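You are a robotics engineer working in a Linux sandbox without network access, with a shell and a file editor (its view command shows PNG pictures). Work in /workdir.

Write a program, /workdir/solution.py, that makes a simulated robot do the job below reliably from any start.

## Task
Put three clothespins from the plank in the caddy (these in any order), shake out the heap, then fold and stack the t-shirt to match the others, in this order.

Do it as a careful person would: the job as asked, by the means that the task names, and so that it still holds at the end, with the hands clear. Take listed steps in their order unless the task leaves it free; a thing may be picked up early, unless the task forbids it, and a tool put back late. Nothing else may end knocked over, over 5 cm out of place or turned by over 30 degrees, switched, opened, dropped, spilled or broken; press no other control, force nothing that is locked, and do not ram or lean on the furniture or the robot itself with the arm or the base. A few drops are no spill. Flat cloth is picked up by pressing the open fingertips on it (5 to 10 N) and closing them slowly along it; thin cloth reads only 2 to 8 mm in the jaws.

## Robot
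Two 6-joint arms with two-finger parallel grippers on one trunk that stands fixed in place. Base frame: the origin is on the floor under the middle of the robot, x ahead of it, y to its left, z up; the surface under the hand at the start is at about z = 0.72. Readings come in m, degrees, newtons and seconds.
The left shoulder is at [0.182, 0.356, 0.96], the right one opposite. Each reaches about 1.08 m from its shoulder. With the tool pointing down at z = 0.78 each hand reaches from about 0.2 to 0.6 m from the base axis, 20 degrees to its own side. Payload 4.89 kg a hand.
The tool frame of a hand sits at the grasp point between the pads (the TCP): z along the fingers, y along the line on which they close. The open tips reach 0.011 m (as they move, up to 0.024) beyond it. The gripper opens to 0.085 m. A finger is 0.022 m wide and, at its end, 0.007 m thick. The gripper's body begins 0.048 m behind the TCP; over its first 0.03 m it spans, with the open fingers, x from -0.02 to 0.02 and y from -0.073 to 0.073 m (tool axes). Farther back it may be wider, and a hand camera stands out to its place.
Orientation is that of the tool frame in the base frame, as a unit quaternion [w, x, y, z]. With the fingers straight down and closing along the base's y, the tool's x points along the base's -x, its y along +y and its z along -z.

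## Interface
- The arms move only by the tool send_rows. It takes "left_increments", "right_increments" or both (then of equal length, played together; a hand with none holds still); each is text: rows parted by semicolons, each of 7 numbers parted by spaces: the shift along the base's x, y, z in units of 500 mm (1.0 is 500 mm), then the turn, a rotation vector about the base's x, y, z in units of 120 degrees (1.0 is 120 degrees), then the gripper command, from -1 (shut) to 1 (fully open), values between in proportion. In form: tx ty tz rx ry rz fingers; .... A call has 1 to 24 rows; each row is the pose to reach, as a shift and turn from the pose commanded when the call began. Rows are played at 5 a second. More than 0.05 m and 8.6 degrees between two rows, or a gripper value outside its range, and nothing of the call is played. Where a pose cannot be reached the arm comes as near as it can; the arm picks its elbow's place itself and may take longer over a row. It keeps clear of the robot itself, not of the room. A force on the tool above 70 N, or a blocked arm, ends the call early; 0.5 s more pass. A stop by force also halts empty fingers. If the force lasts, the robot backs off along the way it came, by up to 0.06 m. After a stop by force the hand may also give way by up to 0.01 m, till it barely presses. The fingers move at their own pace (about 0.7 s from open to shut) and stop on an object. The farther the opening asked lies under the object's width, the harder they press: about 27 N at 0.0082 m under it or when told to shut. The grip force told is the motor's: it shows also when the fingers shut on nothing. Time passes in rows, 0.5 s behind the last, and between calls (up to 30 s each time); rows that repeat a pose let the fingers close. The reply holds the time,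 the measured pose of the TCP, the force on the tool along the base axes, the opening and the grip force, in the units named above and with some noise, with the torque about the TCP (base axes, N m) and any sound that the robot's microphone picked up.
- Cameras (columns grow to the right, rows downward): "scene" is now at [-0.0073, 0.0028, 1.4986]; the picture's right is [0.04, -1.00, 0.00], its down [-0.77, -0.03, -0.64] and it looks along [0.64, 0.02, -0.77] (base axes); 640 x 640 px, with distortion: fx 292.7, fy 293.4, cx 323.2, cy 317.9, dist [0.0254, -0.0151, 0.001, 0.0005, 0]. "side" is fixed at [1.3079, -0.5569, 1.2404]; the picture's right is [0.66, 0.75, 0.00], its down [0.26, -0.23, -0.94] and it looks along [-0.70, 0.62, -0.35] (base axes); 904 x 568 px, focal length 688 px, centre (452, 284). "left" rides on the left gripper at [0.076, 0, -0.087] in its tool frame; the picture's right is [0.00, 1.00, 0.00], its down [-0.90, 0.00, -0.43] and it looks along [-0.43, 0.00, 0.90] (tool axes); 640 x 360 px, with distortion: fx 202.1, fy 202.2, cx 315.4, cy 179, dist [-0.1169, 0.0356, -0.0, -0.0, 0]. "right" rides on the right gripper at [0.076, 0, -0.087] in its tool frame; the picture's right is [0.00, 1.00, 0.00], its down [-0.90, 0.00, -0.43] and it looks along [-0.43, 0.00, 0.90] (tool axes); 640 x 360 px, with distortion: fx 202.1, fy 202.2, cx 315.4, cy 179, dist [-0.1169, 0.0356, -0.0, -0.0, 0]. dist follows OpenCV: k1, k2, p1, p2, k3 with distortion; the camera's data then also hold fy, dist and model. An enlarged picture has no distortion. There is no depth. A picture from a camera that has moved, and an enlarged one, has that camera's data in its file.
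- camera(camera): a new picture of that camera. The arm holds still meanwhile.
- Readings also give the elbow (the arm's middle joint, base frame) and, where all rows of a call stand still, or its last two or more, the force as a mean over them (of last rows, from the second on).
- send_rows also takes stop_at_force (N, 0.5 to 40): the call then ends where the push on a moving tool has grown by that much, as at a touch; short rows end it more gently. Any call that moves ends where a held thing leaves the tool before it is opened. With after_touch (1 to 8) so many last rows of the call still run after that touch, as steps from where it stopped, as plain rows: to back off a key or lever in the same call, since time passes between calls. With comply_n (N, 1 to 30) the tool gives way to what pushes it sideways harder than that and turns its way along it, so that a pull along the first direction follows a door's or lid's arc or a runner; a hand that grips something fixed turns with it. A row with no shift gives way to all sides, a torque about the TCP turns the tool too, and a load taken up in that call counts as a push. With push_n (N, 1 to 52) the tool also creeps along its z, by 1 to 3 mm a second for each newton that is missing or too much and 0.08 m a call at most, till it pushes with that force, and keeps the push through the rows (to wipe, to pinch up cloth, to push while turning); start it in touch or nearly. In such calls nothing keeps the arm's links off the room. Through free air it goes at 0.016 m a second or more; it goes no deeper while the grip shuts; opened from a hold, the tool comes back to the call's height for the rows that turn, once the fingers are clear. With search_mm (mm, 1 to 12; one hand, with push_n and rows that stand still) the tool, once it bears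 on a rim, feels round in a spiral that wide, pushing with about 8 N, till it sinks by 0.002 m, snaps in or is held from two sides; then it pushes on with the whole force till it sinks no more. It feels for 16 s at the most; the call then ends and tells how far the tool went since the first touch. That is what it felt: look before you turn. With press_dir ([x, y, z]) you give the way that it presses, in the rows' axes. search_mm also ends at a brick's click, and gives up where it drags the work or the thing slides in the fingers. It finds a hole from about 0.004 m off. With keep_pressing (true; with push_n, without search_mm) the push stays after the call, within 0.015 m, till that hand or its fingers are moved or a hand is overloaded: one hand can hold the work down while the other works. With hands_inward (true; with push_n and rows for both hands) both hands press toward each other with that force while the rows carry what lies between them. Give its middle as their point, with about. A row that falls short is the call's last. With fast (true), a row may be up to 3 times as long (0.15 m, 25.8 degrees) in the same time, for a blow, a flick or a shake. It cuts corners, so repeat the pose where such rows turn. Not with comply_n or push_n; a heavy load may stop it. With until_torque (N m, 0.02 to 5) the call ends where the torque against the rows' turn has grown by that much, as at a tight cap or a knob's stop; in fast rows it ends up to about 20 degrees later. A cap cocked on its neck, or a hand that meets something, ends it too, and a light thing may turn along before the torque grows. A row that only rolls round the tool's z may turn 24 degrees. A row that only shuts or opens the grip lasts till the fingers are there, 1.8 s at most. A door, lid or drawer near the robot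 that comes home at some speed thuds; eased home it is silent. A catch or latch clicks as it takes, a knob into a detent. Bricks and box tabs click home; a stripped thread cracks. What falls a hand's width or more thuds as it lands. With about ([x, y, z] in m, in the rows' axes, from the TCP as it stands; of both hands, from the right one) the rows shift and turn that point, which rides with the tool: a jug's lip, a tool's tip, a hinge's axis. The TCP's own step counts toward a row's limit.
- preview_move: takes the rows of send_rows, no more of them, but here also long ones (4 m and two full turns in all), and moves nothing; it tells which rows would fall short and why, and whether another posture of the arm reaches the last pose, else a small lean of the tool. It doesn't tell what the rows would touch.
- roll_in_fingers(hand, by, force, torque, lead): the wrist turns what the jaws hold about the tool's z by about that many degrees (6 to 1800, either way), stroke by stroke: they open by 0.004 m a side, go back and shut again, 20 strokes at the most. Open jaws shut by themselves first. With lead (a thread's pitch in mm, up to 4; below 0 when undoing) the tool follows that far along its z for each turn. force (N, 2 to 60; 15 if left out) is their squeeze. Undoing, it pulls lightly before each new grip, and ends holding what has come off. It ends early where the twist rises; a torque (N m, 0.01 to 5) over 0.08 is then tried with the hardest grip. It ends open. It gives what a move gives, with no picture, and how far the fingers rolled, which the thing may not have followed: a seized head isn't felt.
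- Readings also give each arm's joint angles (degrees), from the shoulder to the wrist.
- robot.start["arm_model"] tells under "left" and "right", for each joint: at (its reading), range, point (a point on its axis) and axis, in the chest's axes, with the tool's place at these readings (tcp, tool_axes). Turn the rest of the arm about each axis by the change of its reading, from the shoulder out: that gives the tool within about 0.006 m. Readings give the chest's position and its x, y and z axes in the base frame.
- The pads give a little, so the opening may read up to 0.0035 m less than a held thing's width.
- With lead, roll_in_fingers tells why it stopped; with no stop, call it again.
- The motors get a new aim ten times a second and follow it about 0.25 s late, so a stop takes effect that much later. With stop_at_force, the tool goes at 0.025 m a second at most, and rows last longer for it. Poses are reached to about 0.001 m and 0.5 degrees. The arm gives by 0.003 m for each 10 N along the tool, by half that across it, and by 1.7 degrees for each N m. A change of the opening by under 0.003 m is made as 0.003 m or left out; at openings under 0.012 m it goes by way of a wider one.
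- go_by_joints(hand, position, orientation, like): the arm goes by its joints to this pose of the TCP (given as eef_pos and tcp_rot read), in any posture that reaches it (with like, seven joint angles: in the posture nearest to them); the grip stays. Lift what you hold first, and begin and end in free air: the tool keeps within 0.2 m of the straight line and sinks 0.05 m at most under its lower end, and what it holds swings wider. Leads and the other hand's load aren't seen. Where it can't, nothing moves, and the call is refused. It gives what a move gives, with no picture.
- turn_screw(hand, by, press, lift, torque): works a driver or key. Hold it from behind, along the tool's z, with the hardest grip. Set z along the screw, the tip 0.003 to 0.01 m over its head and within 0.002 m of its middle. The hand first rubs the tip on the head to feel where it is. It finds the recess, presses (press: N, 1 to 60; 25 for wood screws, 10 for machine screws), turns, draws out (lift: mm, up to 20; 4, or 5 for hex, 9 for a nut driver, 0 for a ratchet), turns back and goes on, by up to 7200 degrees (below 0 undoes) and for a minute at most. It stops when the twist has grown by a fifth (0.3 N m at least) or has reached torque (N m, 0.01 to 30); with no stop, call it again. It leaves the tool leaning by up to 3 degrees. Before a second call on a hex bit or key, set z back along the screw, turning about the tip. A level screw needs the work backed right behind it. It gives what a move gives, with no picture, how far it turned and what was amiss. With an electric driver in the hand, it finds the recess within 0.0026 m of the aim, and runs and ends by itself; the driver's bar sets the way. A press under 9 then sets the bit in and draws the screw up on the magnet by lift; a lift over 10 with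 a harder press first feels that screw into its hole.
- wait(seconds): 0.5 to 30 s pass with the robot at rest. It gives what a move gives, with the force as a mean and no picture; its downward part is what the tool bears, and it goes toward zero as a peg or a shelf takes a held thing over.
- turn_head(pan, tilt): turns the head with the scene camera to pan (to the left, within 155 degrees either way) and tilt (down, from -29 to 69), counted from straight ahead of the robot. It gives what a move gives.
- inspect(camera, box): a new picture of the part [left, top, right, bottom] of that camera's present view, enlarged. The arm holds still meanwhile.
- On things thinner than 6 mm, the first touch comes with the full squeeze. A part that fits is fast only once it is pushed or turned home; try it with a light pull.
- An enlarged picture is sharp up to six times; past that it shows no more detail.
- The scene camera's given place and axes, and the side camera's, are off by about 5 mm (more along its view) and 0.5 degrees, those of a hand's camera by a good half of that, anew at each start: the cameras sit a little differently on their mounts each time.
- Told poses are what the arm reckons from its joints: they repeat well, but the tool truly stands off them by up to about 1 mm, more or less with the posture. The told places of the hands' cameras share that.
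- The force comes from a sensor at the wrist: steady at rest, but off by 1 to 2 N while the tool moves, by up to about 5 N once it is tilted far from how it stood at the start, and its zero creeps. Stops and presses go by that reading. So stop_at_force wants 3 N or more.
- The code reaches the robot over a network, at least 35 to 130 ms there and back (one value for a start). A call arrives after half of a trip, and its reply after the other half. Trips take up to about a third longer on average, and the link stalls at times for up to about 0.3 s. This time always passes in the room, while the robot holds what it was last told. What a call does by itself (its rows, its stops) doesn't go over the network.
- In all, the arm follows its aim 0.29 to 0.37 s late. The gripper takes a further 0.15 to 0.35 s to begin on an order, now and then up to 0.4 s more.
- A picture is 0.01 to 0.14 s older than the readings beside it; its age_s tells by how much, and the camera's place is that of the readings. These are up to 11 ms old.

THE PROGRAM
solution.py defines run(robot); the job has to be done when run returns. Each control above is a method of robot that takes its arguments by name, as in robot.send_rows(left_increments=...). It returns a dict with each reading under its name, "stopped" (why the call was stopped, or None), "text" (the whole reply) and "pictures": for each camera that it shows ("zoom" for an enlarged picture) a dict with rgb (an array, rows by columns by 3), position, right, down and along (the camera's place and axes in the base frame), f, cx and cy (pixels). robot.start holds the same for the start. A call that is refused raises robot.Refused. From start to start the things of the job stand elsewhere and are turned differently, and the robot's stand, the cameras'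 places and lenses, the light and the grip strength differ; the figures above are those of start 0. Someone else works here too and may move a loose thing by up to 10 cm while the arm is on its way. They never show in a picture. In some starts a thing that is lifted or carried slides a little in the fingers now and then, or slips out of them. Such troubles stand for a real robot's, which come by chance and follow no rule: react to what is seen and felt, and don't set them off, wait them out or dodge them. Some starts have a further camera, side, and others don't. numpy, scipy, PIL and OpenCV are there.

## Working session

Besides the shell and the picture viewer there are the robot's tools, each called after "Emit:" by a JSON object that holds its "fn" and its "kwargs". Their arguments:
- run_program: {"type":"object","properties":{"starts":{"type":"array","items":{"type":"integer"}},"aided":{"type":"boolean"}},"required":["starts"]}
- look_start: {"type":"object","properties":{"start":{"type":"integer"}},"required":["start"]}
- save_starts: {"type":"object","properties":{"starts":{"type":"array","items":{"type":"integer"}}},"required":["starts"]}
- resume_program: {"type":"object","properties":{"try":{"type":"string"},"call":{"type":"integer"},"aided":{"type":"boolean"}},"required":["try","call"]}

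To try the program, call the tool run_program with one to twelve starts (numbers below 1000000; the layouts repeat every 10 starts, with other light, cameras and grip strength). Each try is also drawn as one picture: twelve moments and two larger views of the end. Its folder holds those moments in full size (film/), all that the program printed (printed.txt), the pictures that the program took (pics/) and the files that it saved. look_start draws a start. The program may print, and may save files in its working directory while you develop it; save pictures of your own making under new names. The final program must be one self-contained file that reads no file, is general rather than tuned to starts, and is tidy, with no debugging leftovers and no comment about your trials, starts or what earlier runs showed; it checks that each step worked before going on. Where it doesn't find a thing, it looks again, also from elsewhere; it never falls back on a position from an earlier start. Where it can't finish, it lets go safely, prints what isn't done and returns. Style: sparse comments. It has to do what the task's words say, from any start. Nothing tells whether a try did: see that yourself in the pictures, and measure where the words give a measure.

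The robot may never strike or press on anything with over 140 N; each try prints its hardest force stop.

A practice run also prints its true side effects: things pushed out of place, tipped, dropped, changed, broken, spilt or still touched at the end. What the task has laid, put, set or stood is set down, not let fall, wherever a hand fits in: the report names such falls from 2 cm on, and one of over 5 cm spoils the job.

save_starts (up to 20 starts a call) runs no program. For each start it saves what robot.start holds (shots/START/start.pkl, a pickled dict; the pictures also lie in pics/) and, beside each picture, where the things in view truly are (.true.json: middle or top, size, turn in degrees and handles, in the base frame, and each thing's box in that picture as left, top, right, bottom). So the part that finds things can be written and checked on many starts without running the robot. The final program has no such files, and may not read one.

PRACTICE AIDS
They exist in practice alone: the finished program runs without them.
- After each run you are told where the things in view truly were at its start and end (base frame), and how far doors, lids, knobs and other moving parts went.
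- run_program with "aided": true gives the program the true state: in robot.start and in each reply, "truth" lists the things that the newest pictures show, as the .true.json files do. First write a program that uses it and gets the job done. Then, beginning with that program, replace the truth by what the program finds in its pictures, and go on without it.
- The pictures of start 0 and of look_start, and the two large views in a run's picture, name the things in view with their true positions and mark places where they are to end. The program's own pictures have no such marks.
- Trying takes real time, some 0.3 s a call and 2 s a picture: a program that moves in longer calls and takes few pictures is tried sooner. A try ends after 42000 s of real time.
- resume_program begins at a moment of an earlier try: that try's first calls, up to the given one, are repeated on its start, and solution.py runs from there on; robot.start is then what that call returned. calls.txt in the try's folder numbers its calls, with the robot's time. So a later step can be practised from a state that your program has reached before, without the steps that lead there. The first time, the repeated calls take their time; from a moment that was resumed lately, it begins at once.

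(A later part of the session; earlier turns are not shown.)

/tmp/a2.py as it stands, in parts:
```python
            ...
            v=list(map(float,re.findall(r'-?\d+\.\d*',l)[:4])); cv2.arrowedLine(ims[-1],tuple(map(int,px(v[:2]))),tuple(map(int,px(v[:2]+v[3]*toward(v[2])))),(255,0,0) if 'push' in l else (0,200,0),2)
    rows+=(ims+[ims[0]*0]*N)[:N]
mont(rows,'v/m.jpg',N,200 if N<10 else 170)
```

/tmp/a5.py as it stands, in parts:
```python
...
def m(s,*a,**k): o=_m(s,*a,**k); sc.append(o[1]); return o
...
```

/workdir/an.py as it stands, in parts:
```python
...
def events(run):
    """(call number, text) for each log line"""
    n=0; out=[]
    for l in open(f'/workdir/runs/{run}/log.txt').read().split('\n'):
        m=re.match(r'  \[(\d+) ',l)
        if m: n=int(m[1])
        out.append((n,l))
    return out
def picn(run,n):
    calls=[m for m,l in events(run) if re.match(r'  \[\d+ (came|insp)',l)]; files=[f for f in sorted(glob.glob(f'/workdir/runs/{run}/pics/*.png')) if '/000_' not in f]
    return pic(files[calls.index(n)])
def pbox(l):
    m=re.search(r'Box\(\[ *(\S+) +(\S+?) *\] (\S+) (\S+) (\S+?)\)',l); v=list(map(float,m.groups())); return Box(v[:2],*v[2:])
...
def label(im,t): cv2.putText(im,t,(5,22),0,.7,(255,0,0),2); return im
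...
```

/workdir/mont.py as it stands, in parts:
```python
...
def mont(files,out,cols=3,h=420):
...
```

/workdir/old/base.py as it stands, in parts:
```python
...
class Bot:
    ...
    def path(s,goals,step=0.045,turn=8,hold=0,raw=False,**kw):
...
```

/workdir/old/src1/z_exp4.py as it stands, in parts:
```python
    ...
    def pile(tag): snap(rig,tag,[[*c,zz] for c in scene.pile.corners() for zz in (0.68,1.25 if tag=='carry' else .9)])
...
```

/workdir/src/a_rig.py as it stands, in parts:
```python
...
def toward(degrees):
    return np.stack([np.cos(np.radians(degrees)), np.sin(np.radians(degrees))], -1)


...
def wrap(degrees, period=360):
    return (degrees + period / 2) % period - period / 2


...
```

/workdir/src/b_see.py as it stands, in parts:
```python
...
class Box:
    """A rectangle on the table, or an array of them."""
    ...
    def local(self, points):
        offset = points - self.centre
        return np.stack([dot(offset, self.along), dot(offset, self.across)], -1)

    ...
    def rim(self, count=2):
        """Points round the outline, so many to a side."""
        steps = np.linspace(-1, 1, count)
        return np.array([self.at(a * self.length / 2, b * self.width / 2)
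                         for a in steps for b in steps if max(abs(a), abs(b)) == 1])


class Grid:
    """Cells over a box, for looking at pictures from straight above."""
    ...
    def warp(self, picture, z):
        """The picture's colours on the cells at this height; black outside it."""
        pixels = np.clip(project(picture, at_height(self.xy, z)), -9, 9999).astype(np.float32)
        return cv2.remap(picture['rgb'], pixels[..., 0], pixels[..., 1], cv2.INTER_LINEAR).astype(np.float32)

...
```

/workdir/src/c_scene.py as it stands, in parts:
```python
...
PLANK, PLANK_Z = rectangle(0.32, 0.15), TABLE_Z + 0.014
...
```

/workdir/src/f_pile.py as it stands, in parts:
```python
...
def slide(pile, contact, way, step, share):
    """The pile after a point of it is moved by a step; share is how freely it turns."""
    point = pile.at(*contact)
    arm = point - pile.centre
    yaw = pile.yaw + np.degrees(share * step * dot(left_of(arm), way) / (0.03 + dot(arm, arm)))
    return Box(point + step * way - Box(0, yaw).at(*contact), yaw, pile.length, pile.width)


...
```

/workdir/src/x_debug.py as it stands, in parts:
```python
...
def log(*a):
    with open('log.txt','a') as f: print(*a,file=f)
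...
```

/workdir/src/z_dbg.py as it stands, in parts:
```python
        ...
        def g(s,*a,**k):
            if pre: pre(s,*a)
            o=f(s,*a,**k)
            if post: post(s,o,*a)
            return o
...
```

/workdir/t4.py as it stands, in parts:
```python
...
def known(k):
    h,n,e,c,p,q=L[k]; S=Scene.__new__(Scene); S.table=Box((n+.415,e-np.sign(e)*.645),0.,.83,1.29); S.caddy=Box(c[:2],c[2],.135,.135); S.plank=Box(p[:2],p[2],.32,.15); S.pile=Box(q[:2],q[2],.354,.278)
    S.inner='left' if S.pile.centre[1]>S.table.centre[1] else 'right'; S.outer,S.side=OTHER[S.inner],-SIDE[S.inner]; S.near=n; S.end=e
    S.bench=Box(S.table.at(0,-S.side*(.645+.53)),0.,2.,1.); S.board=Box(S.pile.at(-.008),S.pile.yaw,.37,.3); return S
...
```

```bash
cd /workdir; sed -i 's/rows+=(ims+\[ims\[0\]\*0\]\*N)\[:N\]/rows+=(ims+[ims[0]*0]*N)[:N]/' /tmp/a2.py; python3 /tmp/a2.py 020 draw_out 15 30 42 33 46 35 38 >/dev/null; for k in 42 33 35; do echo == $k; awk '/^> draw_out/{f=1} f' runs/020_start$k/log.txt | grep  '^< see_pile\|^> push\|^> drag\|^< push False\|STOP\|^!' | cut -c1-120; done; grep -c 'draw_clear' runs/020*/log.txt; grep -h '^neat' runs/020*/log.txt
```

```text
== 42
< see_pile Box([0.85  0.255] 3.0 0.354 0.278)
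> drag ([0.767 0.321], 243.000, 0.140) 
  [66 send w8 t109.8+1.9] rows 7 l [0.767 0.321 0.796] F[0.2 0.1 1.1] g0.0000/23 STOP stopped in row 5 (left hand): the 
< see_pile Box([0.809 0.178] 16.5 0.354 0.278)
> push ([0.655 0.277], -93.496, 0.080) 
< push False
< see_pile Box([0.809 0.177] 16.5 0.354 0.278)
> push ([0.948 0.333], 196.504, 0.140) 
< push False
< see_pile Box([0.81  0.177] 16.5 0.354 0.278)
> push ([0.688 0.026], -3.496, 0.080) 
< see_pile Box([0.85  0.214] 34.7 0.354 0.278)
> drag ([0.81  0.272], 214.707, 0.140) 
  [81 send w7 t139.2+1.8] rows 7 l [0.81  0.271 0.797] F[ 0.2 -0.1  0.6] g0.0000/26 STOP stopped in row 5 (left hand): t
< see_pile Box([0.75  0.149] 46.3 0.354 0.278)
> push ([0.837 0.312], 206.296, 0.057) 
< push False
< see_pile Box([0.75  0.148] 46.3 0.354 0.278)
> push ([0.873 0.277], 206.296, 0.043) 
< push False
< see_pile Box([0.749 0.148] 46.3 0.354 0.278)
> push ([ 0.718 -0.044], 26.296, 0.087) 
< see_pile Box([0.761 0.203] 69.1 0.354 0.278)
> push_home () 
< see_pile Box([0.761 0.202] 69.1 0.354 0.278)
> push ([0.656 0.317], -0.860, 0.120) 
< push False
< see_pile Box([0.76  0.202] 69.1 0.354 0.278)
> push ([0.6   0.092], 89.140, 0.080) 
< see_pile Box([0.801 0.257] 49.4 0.354 0.278)
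> push ([0.613 0.207], 69.436, 0.080) 
  [107 send w19 t186.3+5.0] rows 11 l [0.596 0.161 0.757] F[-0.8 -0.7 -0.1] g0.0000/24 STOP stopped in row 11 (left hand
< push False
< see_pile Box([0.8   0.259] 49.4 0.354 0.278)
! push_home the pile is not back in its place
> push_home () 
< see_pile Box([0.8   0.258] 48.7 0.354 0.278)
> push ([0.612 0.21 ], 68.686, 0.080) 
  [113 send w17 t197.2+5.0] rows 11 l [0.594 0.165 0.757] F[-1.3 -1.3  0.9] g0.0000/20 STOP stopped in row 11 (left hand
< push False
< see_pile Box([0.801 0.259] 48.7 0.354 0.278)
! push_home the pile is not back in its place
  [124 send w7 t228.9+1.5] rows 8 l [ 0.572 -0.094  0.784] F[ 1.2 -0.4  0.9] g0.0030/28 STOP stopped in row 4 (left hand
== 33
< see_pile Box([ 0.51  -0.815] -177.0 0.354 0.278)
> drag ([ 0.41 -0.82], 93.000, 0.120) 
  [74 send w9 t124.7+1.8] rows 7 r [ 0.41  -0.82   0.797] F[ 0.2  0.2 -0.2] g0.0000/33 STOP stopped in row 5 (right hand
< see_pile Box([ 0.498 -0.738] -191.9 0.354 0.278)
> push ([ 0.332 -0.845], -301.939, 0.120) 
< see_pile Box([ 0.573 -0.687] -212.3 0.354 0.278)
> push ([ 0.498 -0.804], -282.320, 0.140) 
< see_pile Box([ 0.649 -0.579] -234.3 0.354 0.278)
> push ([ 0.536 -0.66 ], -304.302, 0.099) 
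< see_pile Box([ 0.729 -0.516] -248.0 0.354 0.278)
> push ([ 0.891 -0.623], -248.018, 0.053) 
< see_pile Box([ 0.688 -0.478] -239.4 0.354 0.278)
> push_home () 
< see_pile Box([ 0.69  -0.479] -240.1 0.354 0.278)
> push ([ 0.74  -0.288], -150.102, 0.140) 
< see_pile Box([ 0.668 -0.55 ] -206.6 0.354 0.278)
> push ([ 0.784 -0.453], -136.558, 0.140) 
< see_pile Box([ 0.608 -0.69 ] -186.1 0.354 0.278)
> push ([ 0.773 -0.657], -166.148, 0.080) 
  [120 send w15 t244.8+5.0] rows 11 r [ 0.82  -0.647  0.757] F[ 0.9  0.9 -0.2] g0.0000/32 STOP stopped in row 11 (right 
< push False
< see_pile Box([ 0.608 -0.687] -185.4 0.354 0.278)
> push ([ 0.777 -0.592], -165.398, 0.120) 
< see_pile Box([ 0.464 -0.681] -196.2 0.354 0.278)
> push ([ 0.368 -0.509], -86.208, 0.120) 
  [133 send w42 t278.2+7.2] rows 11 r [ 0.376 -0.614  0.766] F[-0.2 -0.4  1.3] g0.0000/33 STOP stopped in row 11 (right 
< push False
< see_pile Box([ 0.502 -0.759] -177.5 0.354 0.278)
> push ([ 0.496 -0.621], -87.458, 0.055) 
  [141 send w21 t297.0+4.1] rows 6 r [ 0.497 -0.65   0.767] F[-0.2 -0.3  2.8] g0.0000/33 STOP stopped in row 6 (right ha
< push False
< see_pile Box([ 0.49  -0.809] -182.7 0.354 0.278)
> push ([ 0.31  -0.851], -22.708, 0.031) 
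< see_pile Box([ 0.523 -0.803] -175.2 0.354 0.278)
> push ([ 0.683 -0.79 ], -155.177, 0.016) 
  [154 send w14 t321.7+4.6] rows 10 r [ 0.727 -0.769  0.768] F[ 1.4  1.1 -1.3] g0.0000/34 STOP stopped in row 10 (right 
< push False
< see_pile Box([ 0.523 -0.802] -175.9 0.354 0.278)
  [167 send w8 t355.2+1.6] rows 8 r [ 0.677 -0.3    0.784] F[-0.2 -0.2 -0.7] g0.0029/38 STOP stopped in row 5 (right han
== 35
< see_pile Box([0.925 0.642] -3.0 0.354 0.278)
> drag ([0.849 0.716], 237.000, 0.140) 
  [66 send w12 t109.3+1.9] rows 7 l [0.849 0.716 0.797] F[-0.6  0.5  0.4] g0.0000/20 STOP stopped in row 5 (left hand): 
< see_pile Box([0.876 0.57 ] 6.0 0.354 0.278)
> push ([0.729 0.444], -13.996, 0.080) 
< see_pile Box([0.928 0.598] 23.5 0.354 0.278)
> drag ([0.991 0.702], 203.457, 0.140) 
  [77 send w7 t136.0+1.7] rows 7 l [0.985 0.7   0.799] F[ 0.   0.3 -0.1] g0.0000/20 STOP stopped in row 4 (left hand): t
< see_pile Box([0.815 0.54 ] 28.5 0.354 0.278)
> push ([0.749 0.662], -81.537, 0.120) 
< see_pile Box([0.861 0.437] 41.1 0.354 0.278)
> push ([0.962 0.591], 241.090, 0.140) 
< see_pile Box([0.786 0.315] 39.4 0.354 0.278)
> push ([0.928 0.252], 129.354, 0.113) 
< see_pile Box([0.696 0.36 ] 61.2 0.354 0.278)
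> push_home () 
< see_pile Box([0.698 0.359] 61.2 0.354 0.278)
> push ([0.524 0.272], 61.218, 0.140) 
< see_pile Box([0.804 0.397] 30.2 0.354 0.278)
> push ([0.666 0.316], 50.185, 0.140) 
  [109 send w15 t217.8+4.6] rows 11 l [0.635 0.279 0.767] F[-1.  -0.7  2.3] g0.0000/18 STOP stopped in row 11 (left hand
< push False
< see_pile Box([0.802 0.398] 30.2 0.354 0.278)
> push ([0.689 0.275], 50.185, 0.140) 
  [113 send w22 t227.0+5.1] rows 11 l [0.658 0.237 0.757] F[-0.3  0.3  1.1] g0.0000/15 STOP stopped in row 11 (left hand
< push False
< see_pile Box([0.803 0.398] 30.2 0.354 0.278)
> push ([0.64 0.36], 30.185, 0.140) 
< see_pile Box([0.955 0.444] 18.8 0.354 0.278)
> push ([0.943 0.293], 108.781, 0.140) 
< see_pile Box([0.984 0.554] -15.1 0.354 0.278)
> push ([1.015 0.402], 94.937, 0.084) 
< see_pile Box([0.969 0.642] -9.7 0.354 0.278)
! push_home the pile is not back in its place
> push_home () 
< see_pile Box([0.967 0.643] -9.7 0.354 0.278)
  [146 send w6 t313.9+1.5] rows 8 l [0.734 0.246 0.784] F[-0.5  0.4 -0.5] g0.0027/20 STOP stopped in row 5 (left hand): 
runs/020_start21/log.txt:2
runs/020_start30/log.txt:0
runs/020_start31/log.txt:2
runs/020_start33/log.txt:0
runs/020_start35/log.txt:0
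runs/020_start38/log.txt:2
runs/020_start42/log.txt:0
runs/020_start46/log.txt:0
neat True
neat True
neat True
neat False
neat True
neat True
```

View /workdir/v/m.jpg

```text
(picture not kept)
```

```bash
cd /workdir && cat > /tmp/a6.py <<'E'
exec(open('/workdir/an.py').read())
rows=[]
for a in sys.argv[2:]:
    k,r=a.split(':'); r=list(map(int,r.split(',')))
    run='%s_start%s'%(sys.argv[1],k); ev=events(run); S=known(int(k)%10)
    i=[j for j,(n,l) in enumerate(ev) if l.startswith('> draw_out')][0]; ims=[]; last=None
    C=Box(S.pile.centre+[-.11*(1 if S.side<0 else -.7),S.side*.16],0.,.7,.8); c=.0015; g=Grid(C,c)
    def px(xy): return np.round((np.array([C.length/2,C.width/2])-C.local(np.array(xy)))/c)[...,::-1].astype(np.int32)
    for n,l in ev[i+1:]:
        if l.startswith(('> overview','> move_caddy','> put_down')): break
        if ' came ' in l: last=n
        if l.startswith(('< see_pile','! see_pile')):
            im=g.warp(picn(run,last),PLANK_Z).astype(np.uint8)[::-1,::-1,::-1].copy()
            for B in (S.board,S.plank): cv2.polylines(im,[px(B.rim()[[0,1,3,2]])],True,(255,255,0),1)
            ims.append(label(im,'%s %d'%(k,len(ims))))
        if l.startswith(('> push (','> drag (')):
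            v=list(map(float,re.findall(r'-?\d+\.\d*',l)[:4])); cv2.arrowedLine(ims[-1],tuple(map(int,px(v[:2]))),tuple(map(int,px(v[:2]+v[3]*toward(v[2])))),(255,0,0) if 'push' in l else (0,200,0),2)
    rows+=[ims[j] for j in r]
mont(rows,'v/m.jpg',4,440)
E
python3 /tmp/a6.py 020 33:5,7,8,10 35:3,4,5,6 35:8,11,12,13 42:3,4,8,11
```

```text
(no output)
```

View /workdir/v/m.jpg

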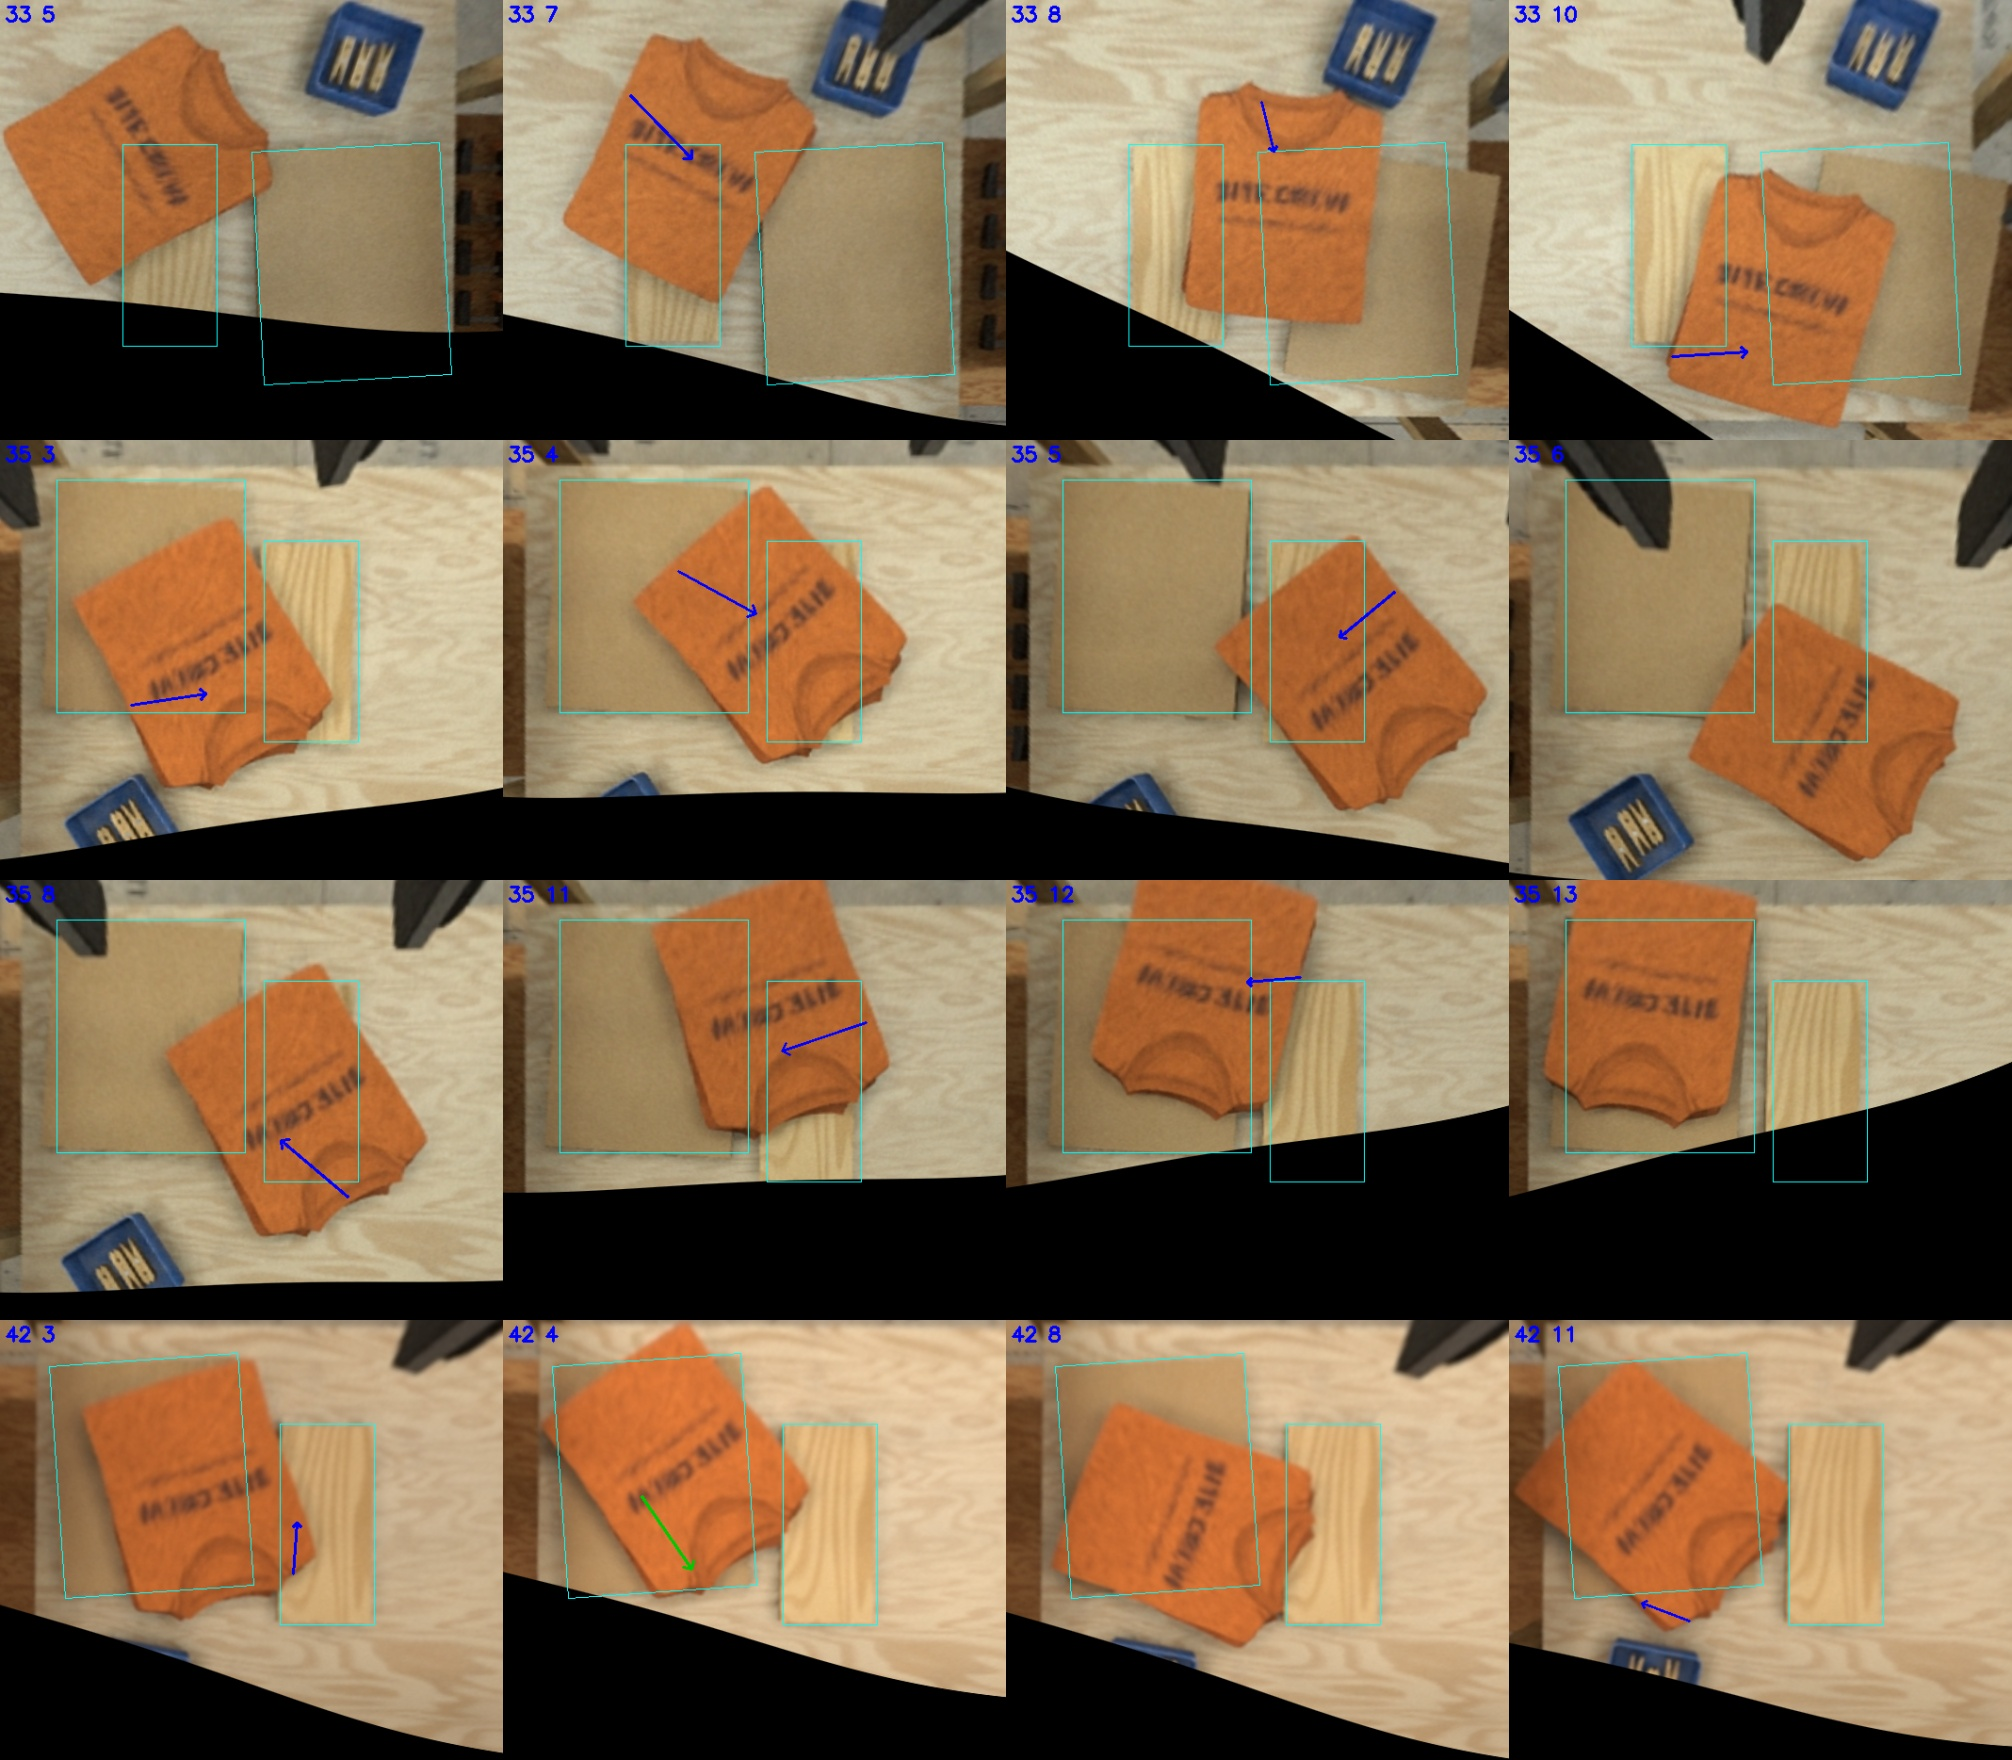

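```bash
cd /workdir && cat > /tmp/fit.py <<'E'
exec(open('/workdir/an.py').read())
D=[]
for d in sorted(glob.glob('runs/017_*')+glob.glob('runs/02[0-9]_*')):
    run=d[5:]; 
    if not os.path.exists(d+'/log.txt'): continue
    ev=events(run); last=None; cur=None; loaded=0; k=int(run.split('start')[1])
    for n,l in ev:
        if l.startswith('> push_home'): loaded=1
        if l.startswith('> draw_out'): loaded=0
        if l.startswith(('> push (','> drag (')):
            cur=[l[2:6],list(map(float,re.findall(r'-?\d+\.\d*',l)[:4]))]
        if l.startswith(('< push False','< drag False','! push')): cur=None
        if l.startswith('< see_pile'):
            b=pbox(l)
            if cur: D.append((run,k,cur[0],loaded,last,cur[1],b)); cur=None
            last=b
import pickle; pickle.dump([(r,k,t,ld,(*a.centre,a.yaw),v,(*b.centre,b.yaw)) for r,k,t,ld,a,v,b in D],open('/tmp/strokes.pkl','wb'))
rows=[]
for run,k,t,ld,a,v,b in D:
    xy,way,L=np.array(v[:2]),v[2],v[3]; c=a.local(xy); rel=wrap(way-a.yaw)
    edge='top' if t=='drag' else {0:'collar',1:'right',2:'fold',3:'left'}[int(round(rel/90))%4]
    end=b.local(xy+L*toward(way)); pred=a
    for i in range(10): pred=slide(pred,c,toward(way),L/10,.7 if t=='drag' else 1.25)
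    rows.append((edge,'%s ld%d c(%.2f %.2f) skew %3.0f L%.3f end(%.3f %.3f) turn %5.1f pred %5.1f err %s'%(run[1:3]+'_%d'%k,ld,*c,wrap(rel,90),L,*end,wrap(b.yaw-a.yaw),pred.yaw-a.yaw,b.centre-pred.centre)))
if len(sys.argv)>1:
  for e in sys.argv[1:]:
    print(e); print('\n'.join(r for x,r in rows if x==e))
print(len(rows))
E
python3 /tmp/fit.py collar fold
```

```text
collar
17_20 ld1 c(-0.16 0.05) skew   0 L0.180 end(-0.191 0.050) turn -46.4 pred -14.7 err [ 0.037 -0.088]
17_22 ld1 c(-0.16 -0.05) skew   0 L0.120 end(-0.188 -0.052) turn  10.4 pred   9.0 err [0.026 0.011]
17_22 ld1 c(-0.16 0.05) skew -20 L0.020 end(-0.187 0.058) turn   0.2 pred   0.2 err [ 0.028 -0.006]
17_23 ld0 c(-0.16 0.11) skew   0 L0.140 end(-0.182 0.110) turn -21.3 pred -19.4 err [-0.016  0.011]
17_23 ld0 c(-0.16 0.05) skew  -0 L0.160 end(-0.192 0.048) turn -17.7 pred -12.6 err [0.012 0.028]
17_23 ld1 c(-0.16 -0.00) skew  20 L0.068 end(-0.186 -0.008) turn  -4.6 pred  -5.3 err [-0.024 -0.014]
17_23 ld1 c(-0.16 -0.11) skew  20 L0.016 end(-0.172 -0.115) turn   1.4 pred   0.8 err [-0.01  -0.008]
17_24 ld1 c(-0.16 0.11) skew  -0 L0.180 end(-0.164 0.117) turn -34.0 pred -26.1 err [ 0.002 -0.031]
17_24 ld1 c(-0.16 -0.11) skew  20 L0.076 end(-0.156 -0.113) turn   3.9 pred   4.4 err [-0.003  0.001]
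17_25 ld1 c(-0.16 0.05) skew   0 L0.180 end(-0.186 0.049) turn -37.4 pred -14.5 err [ 0.041 -0.054]
17_26 ld0 c(-0.16 0.11) skew -20 L0.180 end(-0.169 0.115) turn -16.4 pred -12.2 err [0.016 0.008]
17_26 ld1 c(-0.16 0.11) skew  20 L0.050 end(-0.183 0.104) turn -12.0 pred  -8.7 err [-0.017  0.004]
17_27 ld0 c(-0.16 -0.05) skew  -0 L0.035 end(-0.192 -0.050) turn   3.2 pred   2.2 err [0.017 0.027]
17_27 ld1 c(-0.16 0.11) skew   0 L0.140 end(-0.173 0.113) turn -28.0 pred -19.3 err [ 0.009 -0.028]
17_28 ld1 c(-0.16 0.11) skew   0 L0.180 end(-0.172 0.110) turn  11.8 pred -26.0 err [-0.024  0.133]
17_29 ld1 c(-0.16 0.11) skew   0 L0.140 end(-0.186 0.110) turn -26.5 pred -19.5 err [ 0.022 -0.01 ]
17_29 ld1 c(-0.16 -0.05) skew  -0 L0.100 end(-0.193 -0.052) turn   9.4 pred   7.2 err [0.019 0.026]
17_36 ld0 c(-0.16 0.11) skew   0 L0.180 end(-0.176 0.117) turn -31.0 pred -26.1 err [0.02 0.01]
17_36 ld0 c(-0.16 -0.00) skew  20 L0.042 end(-0.191 -0.014) turn  -5.3 pred  -3.1 err [-0.007  0.031]
20_21 ld1 c(-0.16 0.05) skew   0 L0.140 end(-0.184 0.050) turn  -9.9 pred -10.6 err [0.018 0.016]
20_21 ld1 c(-0.16 -0.11) skew -20 L0.014 end(-0.179 -0.102) turn   6.4 pred   2.4 err [0.012 0.003]
20_30 ld1 c(-0.16 0.00) skew  20 L0.140 end(-0.188 -0.004) turn -16.1 pred -12.3 err [0.028 0.011]
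20_30 ld1 c(-0.16 0.00) skew  20 L0.140 end(-0.186 -0.009) turn -13.2 pred -12.3 err [0.023 0.015]
20_31 ld1 c(-0.16 0.05) skew  -0 L0.140 end(-0.182 0.051) turn  -9.9 pred -10.6 err [0.018 0.014]
20_33 ld0 c(-0.16 -0.11) skew  -0 L0.053 end(-0.176 -0.109) turn   8.6 pred   6.6 err [-0.01   0.008]
20_33 ld1 c(-0.16 -0.11) skew  20 L0.120 end(-0.173 -0.111) turn -10.8 pred   7.6 err [-0.042  0.058]
20_35 ld0 c(-0.16 -0.11) skew -20 L0.080 end(-0.180 -0.111) turn  17.5 pred  14.3 err [0.01  0.015]
20_35 ld1 c(-0.16 0.11) skew   0 L0.140 end(-0.185 0.105) turn -31.0 pred -19.5 err [ 0.02  -0.022]
20_35 ld1 c(-0.16 0.05) skew  -0 L0.140 end(-0.188 0.050) turn -11.4 pred -10.5 err [0.027 0.006]
20_38 ld1 c(-0.16 0.00) skew  20 L0.140 end(-0.188 -0.007) turn  -5.6 pred -12.2 err [0.004 0.039]
20_38 ld1 c(-0.16 0.05) skew  -0 L0.140 end(-0.186 0.048) turn -10.7 pred -10.8 err [0.021 0.016]
20_42 ld0 c(-0.16 -0.11) skew -20 L0.080 end(-0.177 -0.112) turn  18.2 pred  14.3 err [0.001 0.016]
20_42 ld0 c(-0.16 -0.11) skew -20 L0.087 end(-0.182 -0.107) turn  22.8 pred  15.6 err [-0.013  0.015]
20_42 ld1 c(-0.16 0.11) skew  20 L0.080 end(-0.195 0.096) turn -19.7 pred -14.3 err [0.018 0.018]
20_46 ld0 c(-0.16 0.11) skew   0 L0.140 end(-0.182 0.109) turn -25.0 pred -19.4 err [0.011 0.017]
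20_46 ld0 c(-0.16 0.11) skew  20 L0.032 end(-0.185 0.102) turn -11.8 pred  -5.5 err [0.006 0.016]
20_46 ld1 c(-0.16 0.11) skew  -0 L0.024 end(-0.186 0.109) turn  -6.0 pred  -2.9 err [-0.02   0.007]
fold
17_20 ld0 c(0.18 0.11) skew  -0 L0.160 end(0.184 0.108) turn  21.9 pred  21.0 err [-0.004 -0.003]
17_23 ld0 c(0.18 0.11) skew -20 L0.026 end(0.186 0.106) turn   6.3 pred   4.2 err [ 0.003 -0.004]
17_23 ld1 c(0.18 -0.00) skew  20 L0.081 end(0.175 0.000) turn  -5.3 pred  -6.5 err [-0.003  0.004]
17_24 ld0 c(0.18 0.11) skew  -0 L0.129 end(0.188 0.103) turn  18.5 pred  16.3 err [-0.002 -0.005]
17_25 ld0 c(0.18 0.00) skew   0 L0.131 end(0.183 -0.002) turn   0.8 pred   0.0 err [-0.003 -0.004]
17_26 ld1 c(0.18 0.00) skew -20 L0.048 end(0.169 0.001) turn   3.5 pred   3.6 err [-0.009 -0.   ]
17_27 ld0 c(0.18 0.11) skew   0 L0.178 end(0.182 0.108) turn  24.3 pred  23.9 err [-0.003 -0.002]
17_28 ld0 c(0.18 0.11) skew  -0 L0.180 end(0.178 0.105) turn  18.3 pred  24.2 err [-0.023  0.012]
17_29 ld0 c(0.18 0.11) skew  -0 L0.180 end(0.182 0.109) turn  23.6 pred  24.2 err [-0.006 -0.002]
17_29 ld0 c(0.18 0.11) skew -20 L0.083 end(0.188 0.106) turn  15.8 pred  14.2 err [-0.003 -0.006]
17_32 ld0 c(0.18 -0.00) skew  20 L0.119 end(0.185 -0.002) turn -11.9 pred -10.1 err [0.006 0.008]
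17_36 ld1 c(0.18 0.00) skew -20 L0.180 end(0.171 0.001) turn  -2.6 pred  16.9 err [-0.059  0.001]
17_36 ld1 c(0.18 0.11) skew   0 L0.180 end(0.196 0.103) turn  38.6 pred  24.2 err [0.032 0.026]
20_21 ld0 c(0.18 0.11) skew  -0 L0.140 end(0.186 0.105) turn  19.4 pred  17.8 err [-0.003 -0.003]
20_21 ld0 c(0.18 -0.05) skew   0 L0.038 end(0.185 -0.049) turn  -2.4 pred  -2.3 err [-0.004 -0.006]
20_30 ld0 c(0.18 0.11) skew  20 L0.140 end(0.187 0.104) turn   9.9 pred   7.2 err [-0.002 -0.004]
20_30 ld0 c(0.18 -0.05) skew -20 L0.024 end(0.188 -0.051) turn   0.3 pred   0.4 err [-0.008 -0.006]
20_33 ld1 c(0.18 0.05) skew -20 L0.031 end(0.189 0.044) turn   7.5 pred   3.9 err [0.008 0.006]
20_35 ld0 c(0.18 0.05) skew  20 L0.140 end(0.181 0.050) turn  -1.7 pred  -2.8 err [-0.    -0.004]
20_38 ld0 c(0.18 0.11) skew  -0 L0.140 end(0.184 0.105) turn  19.4 pred  17.9 err [-0.002 -0.003]
20_38 ld0 c(0.18 -0.00) skew  20 L0.039 end(0.186 0.004) turn  -3.7 pred  -2.9 err [-0.004 -0.007]
20_46 ld1 c(0.18 -0.05) skew -20 L0.032 end(0.174 -0.048) turn   0.4 pred   0.5 err [-0.005  0.001]
149
```

```bash
cd /workdir && python3 /tmp/fit.py top left right | grep -v '^17_.*L0.0' | cut -c1-120 | awk 'NR<=24 || NR%2==0'
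```

```text
top
17_20 ld0 c(0.00 0.00) skew  30 L0.160 end(-0.010 -0.007) turn  -1.5 pred   0.0 err [0.01  0.007]
17_22 ld0 c(0.10 -0.00) skew  30 L0.180 end(0.090 -0.004) turn  -3.2 pred -10.3 err [ 0.009 -0.009]
17_24 ld0 c(0.10 0.07) skew  30 L0.100 end(0.086 0.062) turn   1.4 pred   1.0 err [0.014 0.008]
17_25 ld0 c(0.00 0.00) skew -30 L0.140 end(-0.010 -0.012) turn   4.5 pred   0.0 err [0.009 0.012]
17_26 ld0 c(0.10 0.07) skew  -0 L0.160 end(0.100 0.052) turn -22.0 pred -15.3 err [-0.002 -0.031]
17_27 ld0 c(-0.08 0.07) skew -30 L0.160 end(-0.097 0.045) turn  18.6 pred  16.4 err [0.007 0.034]
17_28 ld0 c(0.00 0.07) skew  30 L0.180 end(-0.008 0.068) turn   2.9 pred  13.2 err [-0.004  0.001]
17_29 ld0 c(-0.08 0.07) skew -30 L0.160 end(-0.102 0.038) turn   8.9 pred  16.5 err [0.006 0.023]
17_32 ld0 c(0.10 0.00) skew  30 L0.180 end(0.091 -0.000) turn  -6.2 pred -10.1 err [ 0.008 -0.007]
17_36 ld0 c(0.10 0.07) skew  -0 L0.160 end(0.098 0.055) turn -20.5 pred -15.3 err [-0.003 -0.023]
20_21 ld0 c(-0.08 0.07) skew -30 L0.140 end(-0.095 0.049) turn   9.1 pred  14.4 err [0.006 0.015]
20_30 ld0 c(-0.08 0.00) skew -30 L0.140 end(-0.102 -0.032) turn  -5.7 pred  10.2 err [0.026 0.009]
20_31 ld0 c(-0.08 0.07) skew -30 L0.140 end(-0.090 0.052) turn  16.5 pred  14.4 err [0.006 0.023]
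20_33 ld0 c(0.10 -0.00) skew   0 L0.120 end(0.100 -0.018) turn -14.9 pred -12.0 err [-0.005 -0.022]
20_35 ld0 c(-0.08 0.07) skew -30 L0.140 end(-0.100 0.039) turn   9.0 pred  14.4 err [0.011 0.024]
20_35 ld0 c(0.10 0.07) skew  -0 L0.140 end(0.093 0.071) turn   5.0 pred   9.7 err [-0.003  0.007]
20_38 ld0 c(0.00 0.00) skew -30 L0.140 end(-0.009 -0.007) turn   0.0 pred   0.0 err [0.009 0.007]
20_42 ld0 c(-0.08 0.07) skew -30 L0.140 end(-0.096 0.047) turn  13.5 pred  14.3 err [0.009 0.025]
20_42 ld0 c(0.00 0.07) skew   0 L0.140 end(-0.007 0.070) turn  11.6 pred  11.3 err [0.005 0.006]
20_46 ld0 c(0.10 0.07) skew   0 L0.140 end(0.098 0.058) turn -20.9 pred -13.3 err [-0.    -0.026]
left
17_20 ld0 c(-0.00 0.14) skew -20 L0.160 end(0.004 0.153) turn   6.6 pred  14.1 err [-0.02  -0.018]
17_20 ld0 c(-0.12 0.14) skew   0 L0.120 end(-0.113 0.155) turn  25.7 pred  18.6 err [0.008 0.007]
17_23 ld0 c(0.00 0.14) skew  20 L0.140 end(0.001 0.145) turn -21.2 pred -11.9 err [ 0.015 -0.02 ]
17_25 ld0 c(-0.00 0.14) skew -20 L0.180 end(0.001 0.150) turn  21.2 pred  16.3 err [ 0.014 -0.006]
17_28 ld0 c(0.00 0.14) skew -20 L0.160 end(0.001 0.147) turn  11.9 pred  14.0 err [-0.003 -0.009]
17_32 ld0 c(0.14 0.14) skew   0 L0.180 end(0.135 0.146) turn -35.2 pred -31.0 err [-0.004  0.006]
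17_36 ld0 c(0.07 0.14) skew   0 L0.180 end(0.069 0.143) turn -32.8 pred -21.1 err [ 0.012 -0.028]
20_30 ld0 c(-0.00 0.14) skew -20 L0.140 end(0.005 0.153) turn  17.4 pred  12.0 err [ 0.011 -0.012]
20_31 ld0 c(-0.06 0.14) skew -20 L0.080 end(-0.054 0.152) turn  20.3 pred  12.3 err [0.014 0.004]
20_33 ld0 c(0.00 0.14) skew  20 L0.140 end(-0.001 0.150) turn -22.0 pred -12.1 err [ 0.023 -0.011]
20_35 ld0 c(0.00 0.14) skew -20 L0.120 end(-0.001 0.142) turn  12.6 pred   9.9 err [0.008 0.003]
20_46 ld0 c(0.07 0.14) skew   0 L0.140 end(0.069 0.139) turn -26.1 pred -15.7 err [ 0.011 -0.026]
right
17_20 ld1 c(-0.06 -0.14) skew -20 L0.100 end(-0.056 -0.141) turn  -7.7 pred  -1.3 err [ 0.012 -0.005]
17_23 ld1 c(0.07 -0.14) skew   0 L0.180 end(0.066 -0.141) turn  29.8 pred  21.4 err [0.017 0.003]
17_24 ld0 c(0.07 -0.14) skew  -0 L0.160 end(0.063 -0.148) turn  26.1 pred  18.5 err [-0.008 -0.009]
17_25 ld0 c(0.07 -0.14) skew  -0 L0.180 end(0.058 -0.144) turn  35.8 pred  21.2 err [-0.007 -0.027]
17_25 ld1 c(-0.06 -0.14) skew -20 L0.105 end(-0.051 -0.139) turn  -5.5 pred  -1.5 err [ 0.001 -0.003]
17_26 ld1 c(0.07 -0.14) skew  -0 L0.180 end(0.065 -0.142) turn  27.5 pred  21.3 err [0.011 0.002]
17_27 ld1 c(-0.06 -0.14) skew  20 L0.100 end(-0.059 -0.145) turn -19.5 pred -15.8 err [0.007 0.002]
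17_32 ld0 c(-0.12 -0.14) skew   0 L0.160 end(-0.113 -0.150) turn -35.3 pred -25.7 err [-0.002 -0.019]
20_21 ld1 c(-0.12 -0.14) skew   0 L0.140 end(-0.111 -0.141) turn -28.6 pred -22.1 err [ 0.009 -0.009]
20_30 ld0 c(0.07 -0.14) skew  20 L0.140 end(0.056 -0.141) turn  10.2 pred   4.2 err [ 0.001 -0.005]
20_30 ld1 c(0.00 -0.14) skew  20 L0.055 end(0.001 -0.140) turn  -6.1 pred  -4.1 err [0.005 0.002]
20_31 ld1 c(0.00 -0.14) skew  20 L0.052 end(0.000 -0.142) turn  -5.1 pred  -3.8 err [0.003 0.004]
20_33 ld1 c(0.14 -0.14) skew  -0 L0.140 end(0.130 -0.150) turn  33.5 pred  23.5 err [0.019 0.003]
20_35 ld0 c(0.07 -0.14) skew  -0 L0.113 end(0.059 -0.150) turn  21.8 pred  12.2 err [-0.008 -0.011]
20_35 ld1 c(0.07 -0.14) skew  20 L0.084 end(0.065 -0.148) turn   5.4 pred   2.3 err [-0.002  0.006]
20_38 ld1 c(-0.12 -0.14) skew   0 L0.100 end(-0.113 -0.142) turn -19.8 pred -15.1 err [ 0.006 -0.005]
20_46 ld0 c(0.14 -0.14) skew  -0 L0.027 end(0.138 -0.149) turn   6.9 pred   4.1 err [-0.002 -0.005]
20_46 ld1 c(0.14 -0.14) skew  20 L0.140 end(0.120 -0.146) turn  22.5 pred  14.9 err [0.001 0.011]
20_46 ld1 c(0.07 -0.14) skew -20 L0.080 end(0.065 -0.150) turn  17.9 pred  13.0 err [ 0.008 -0.005]
```

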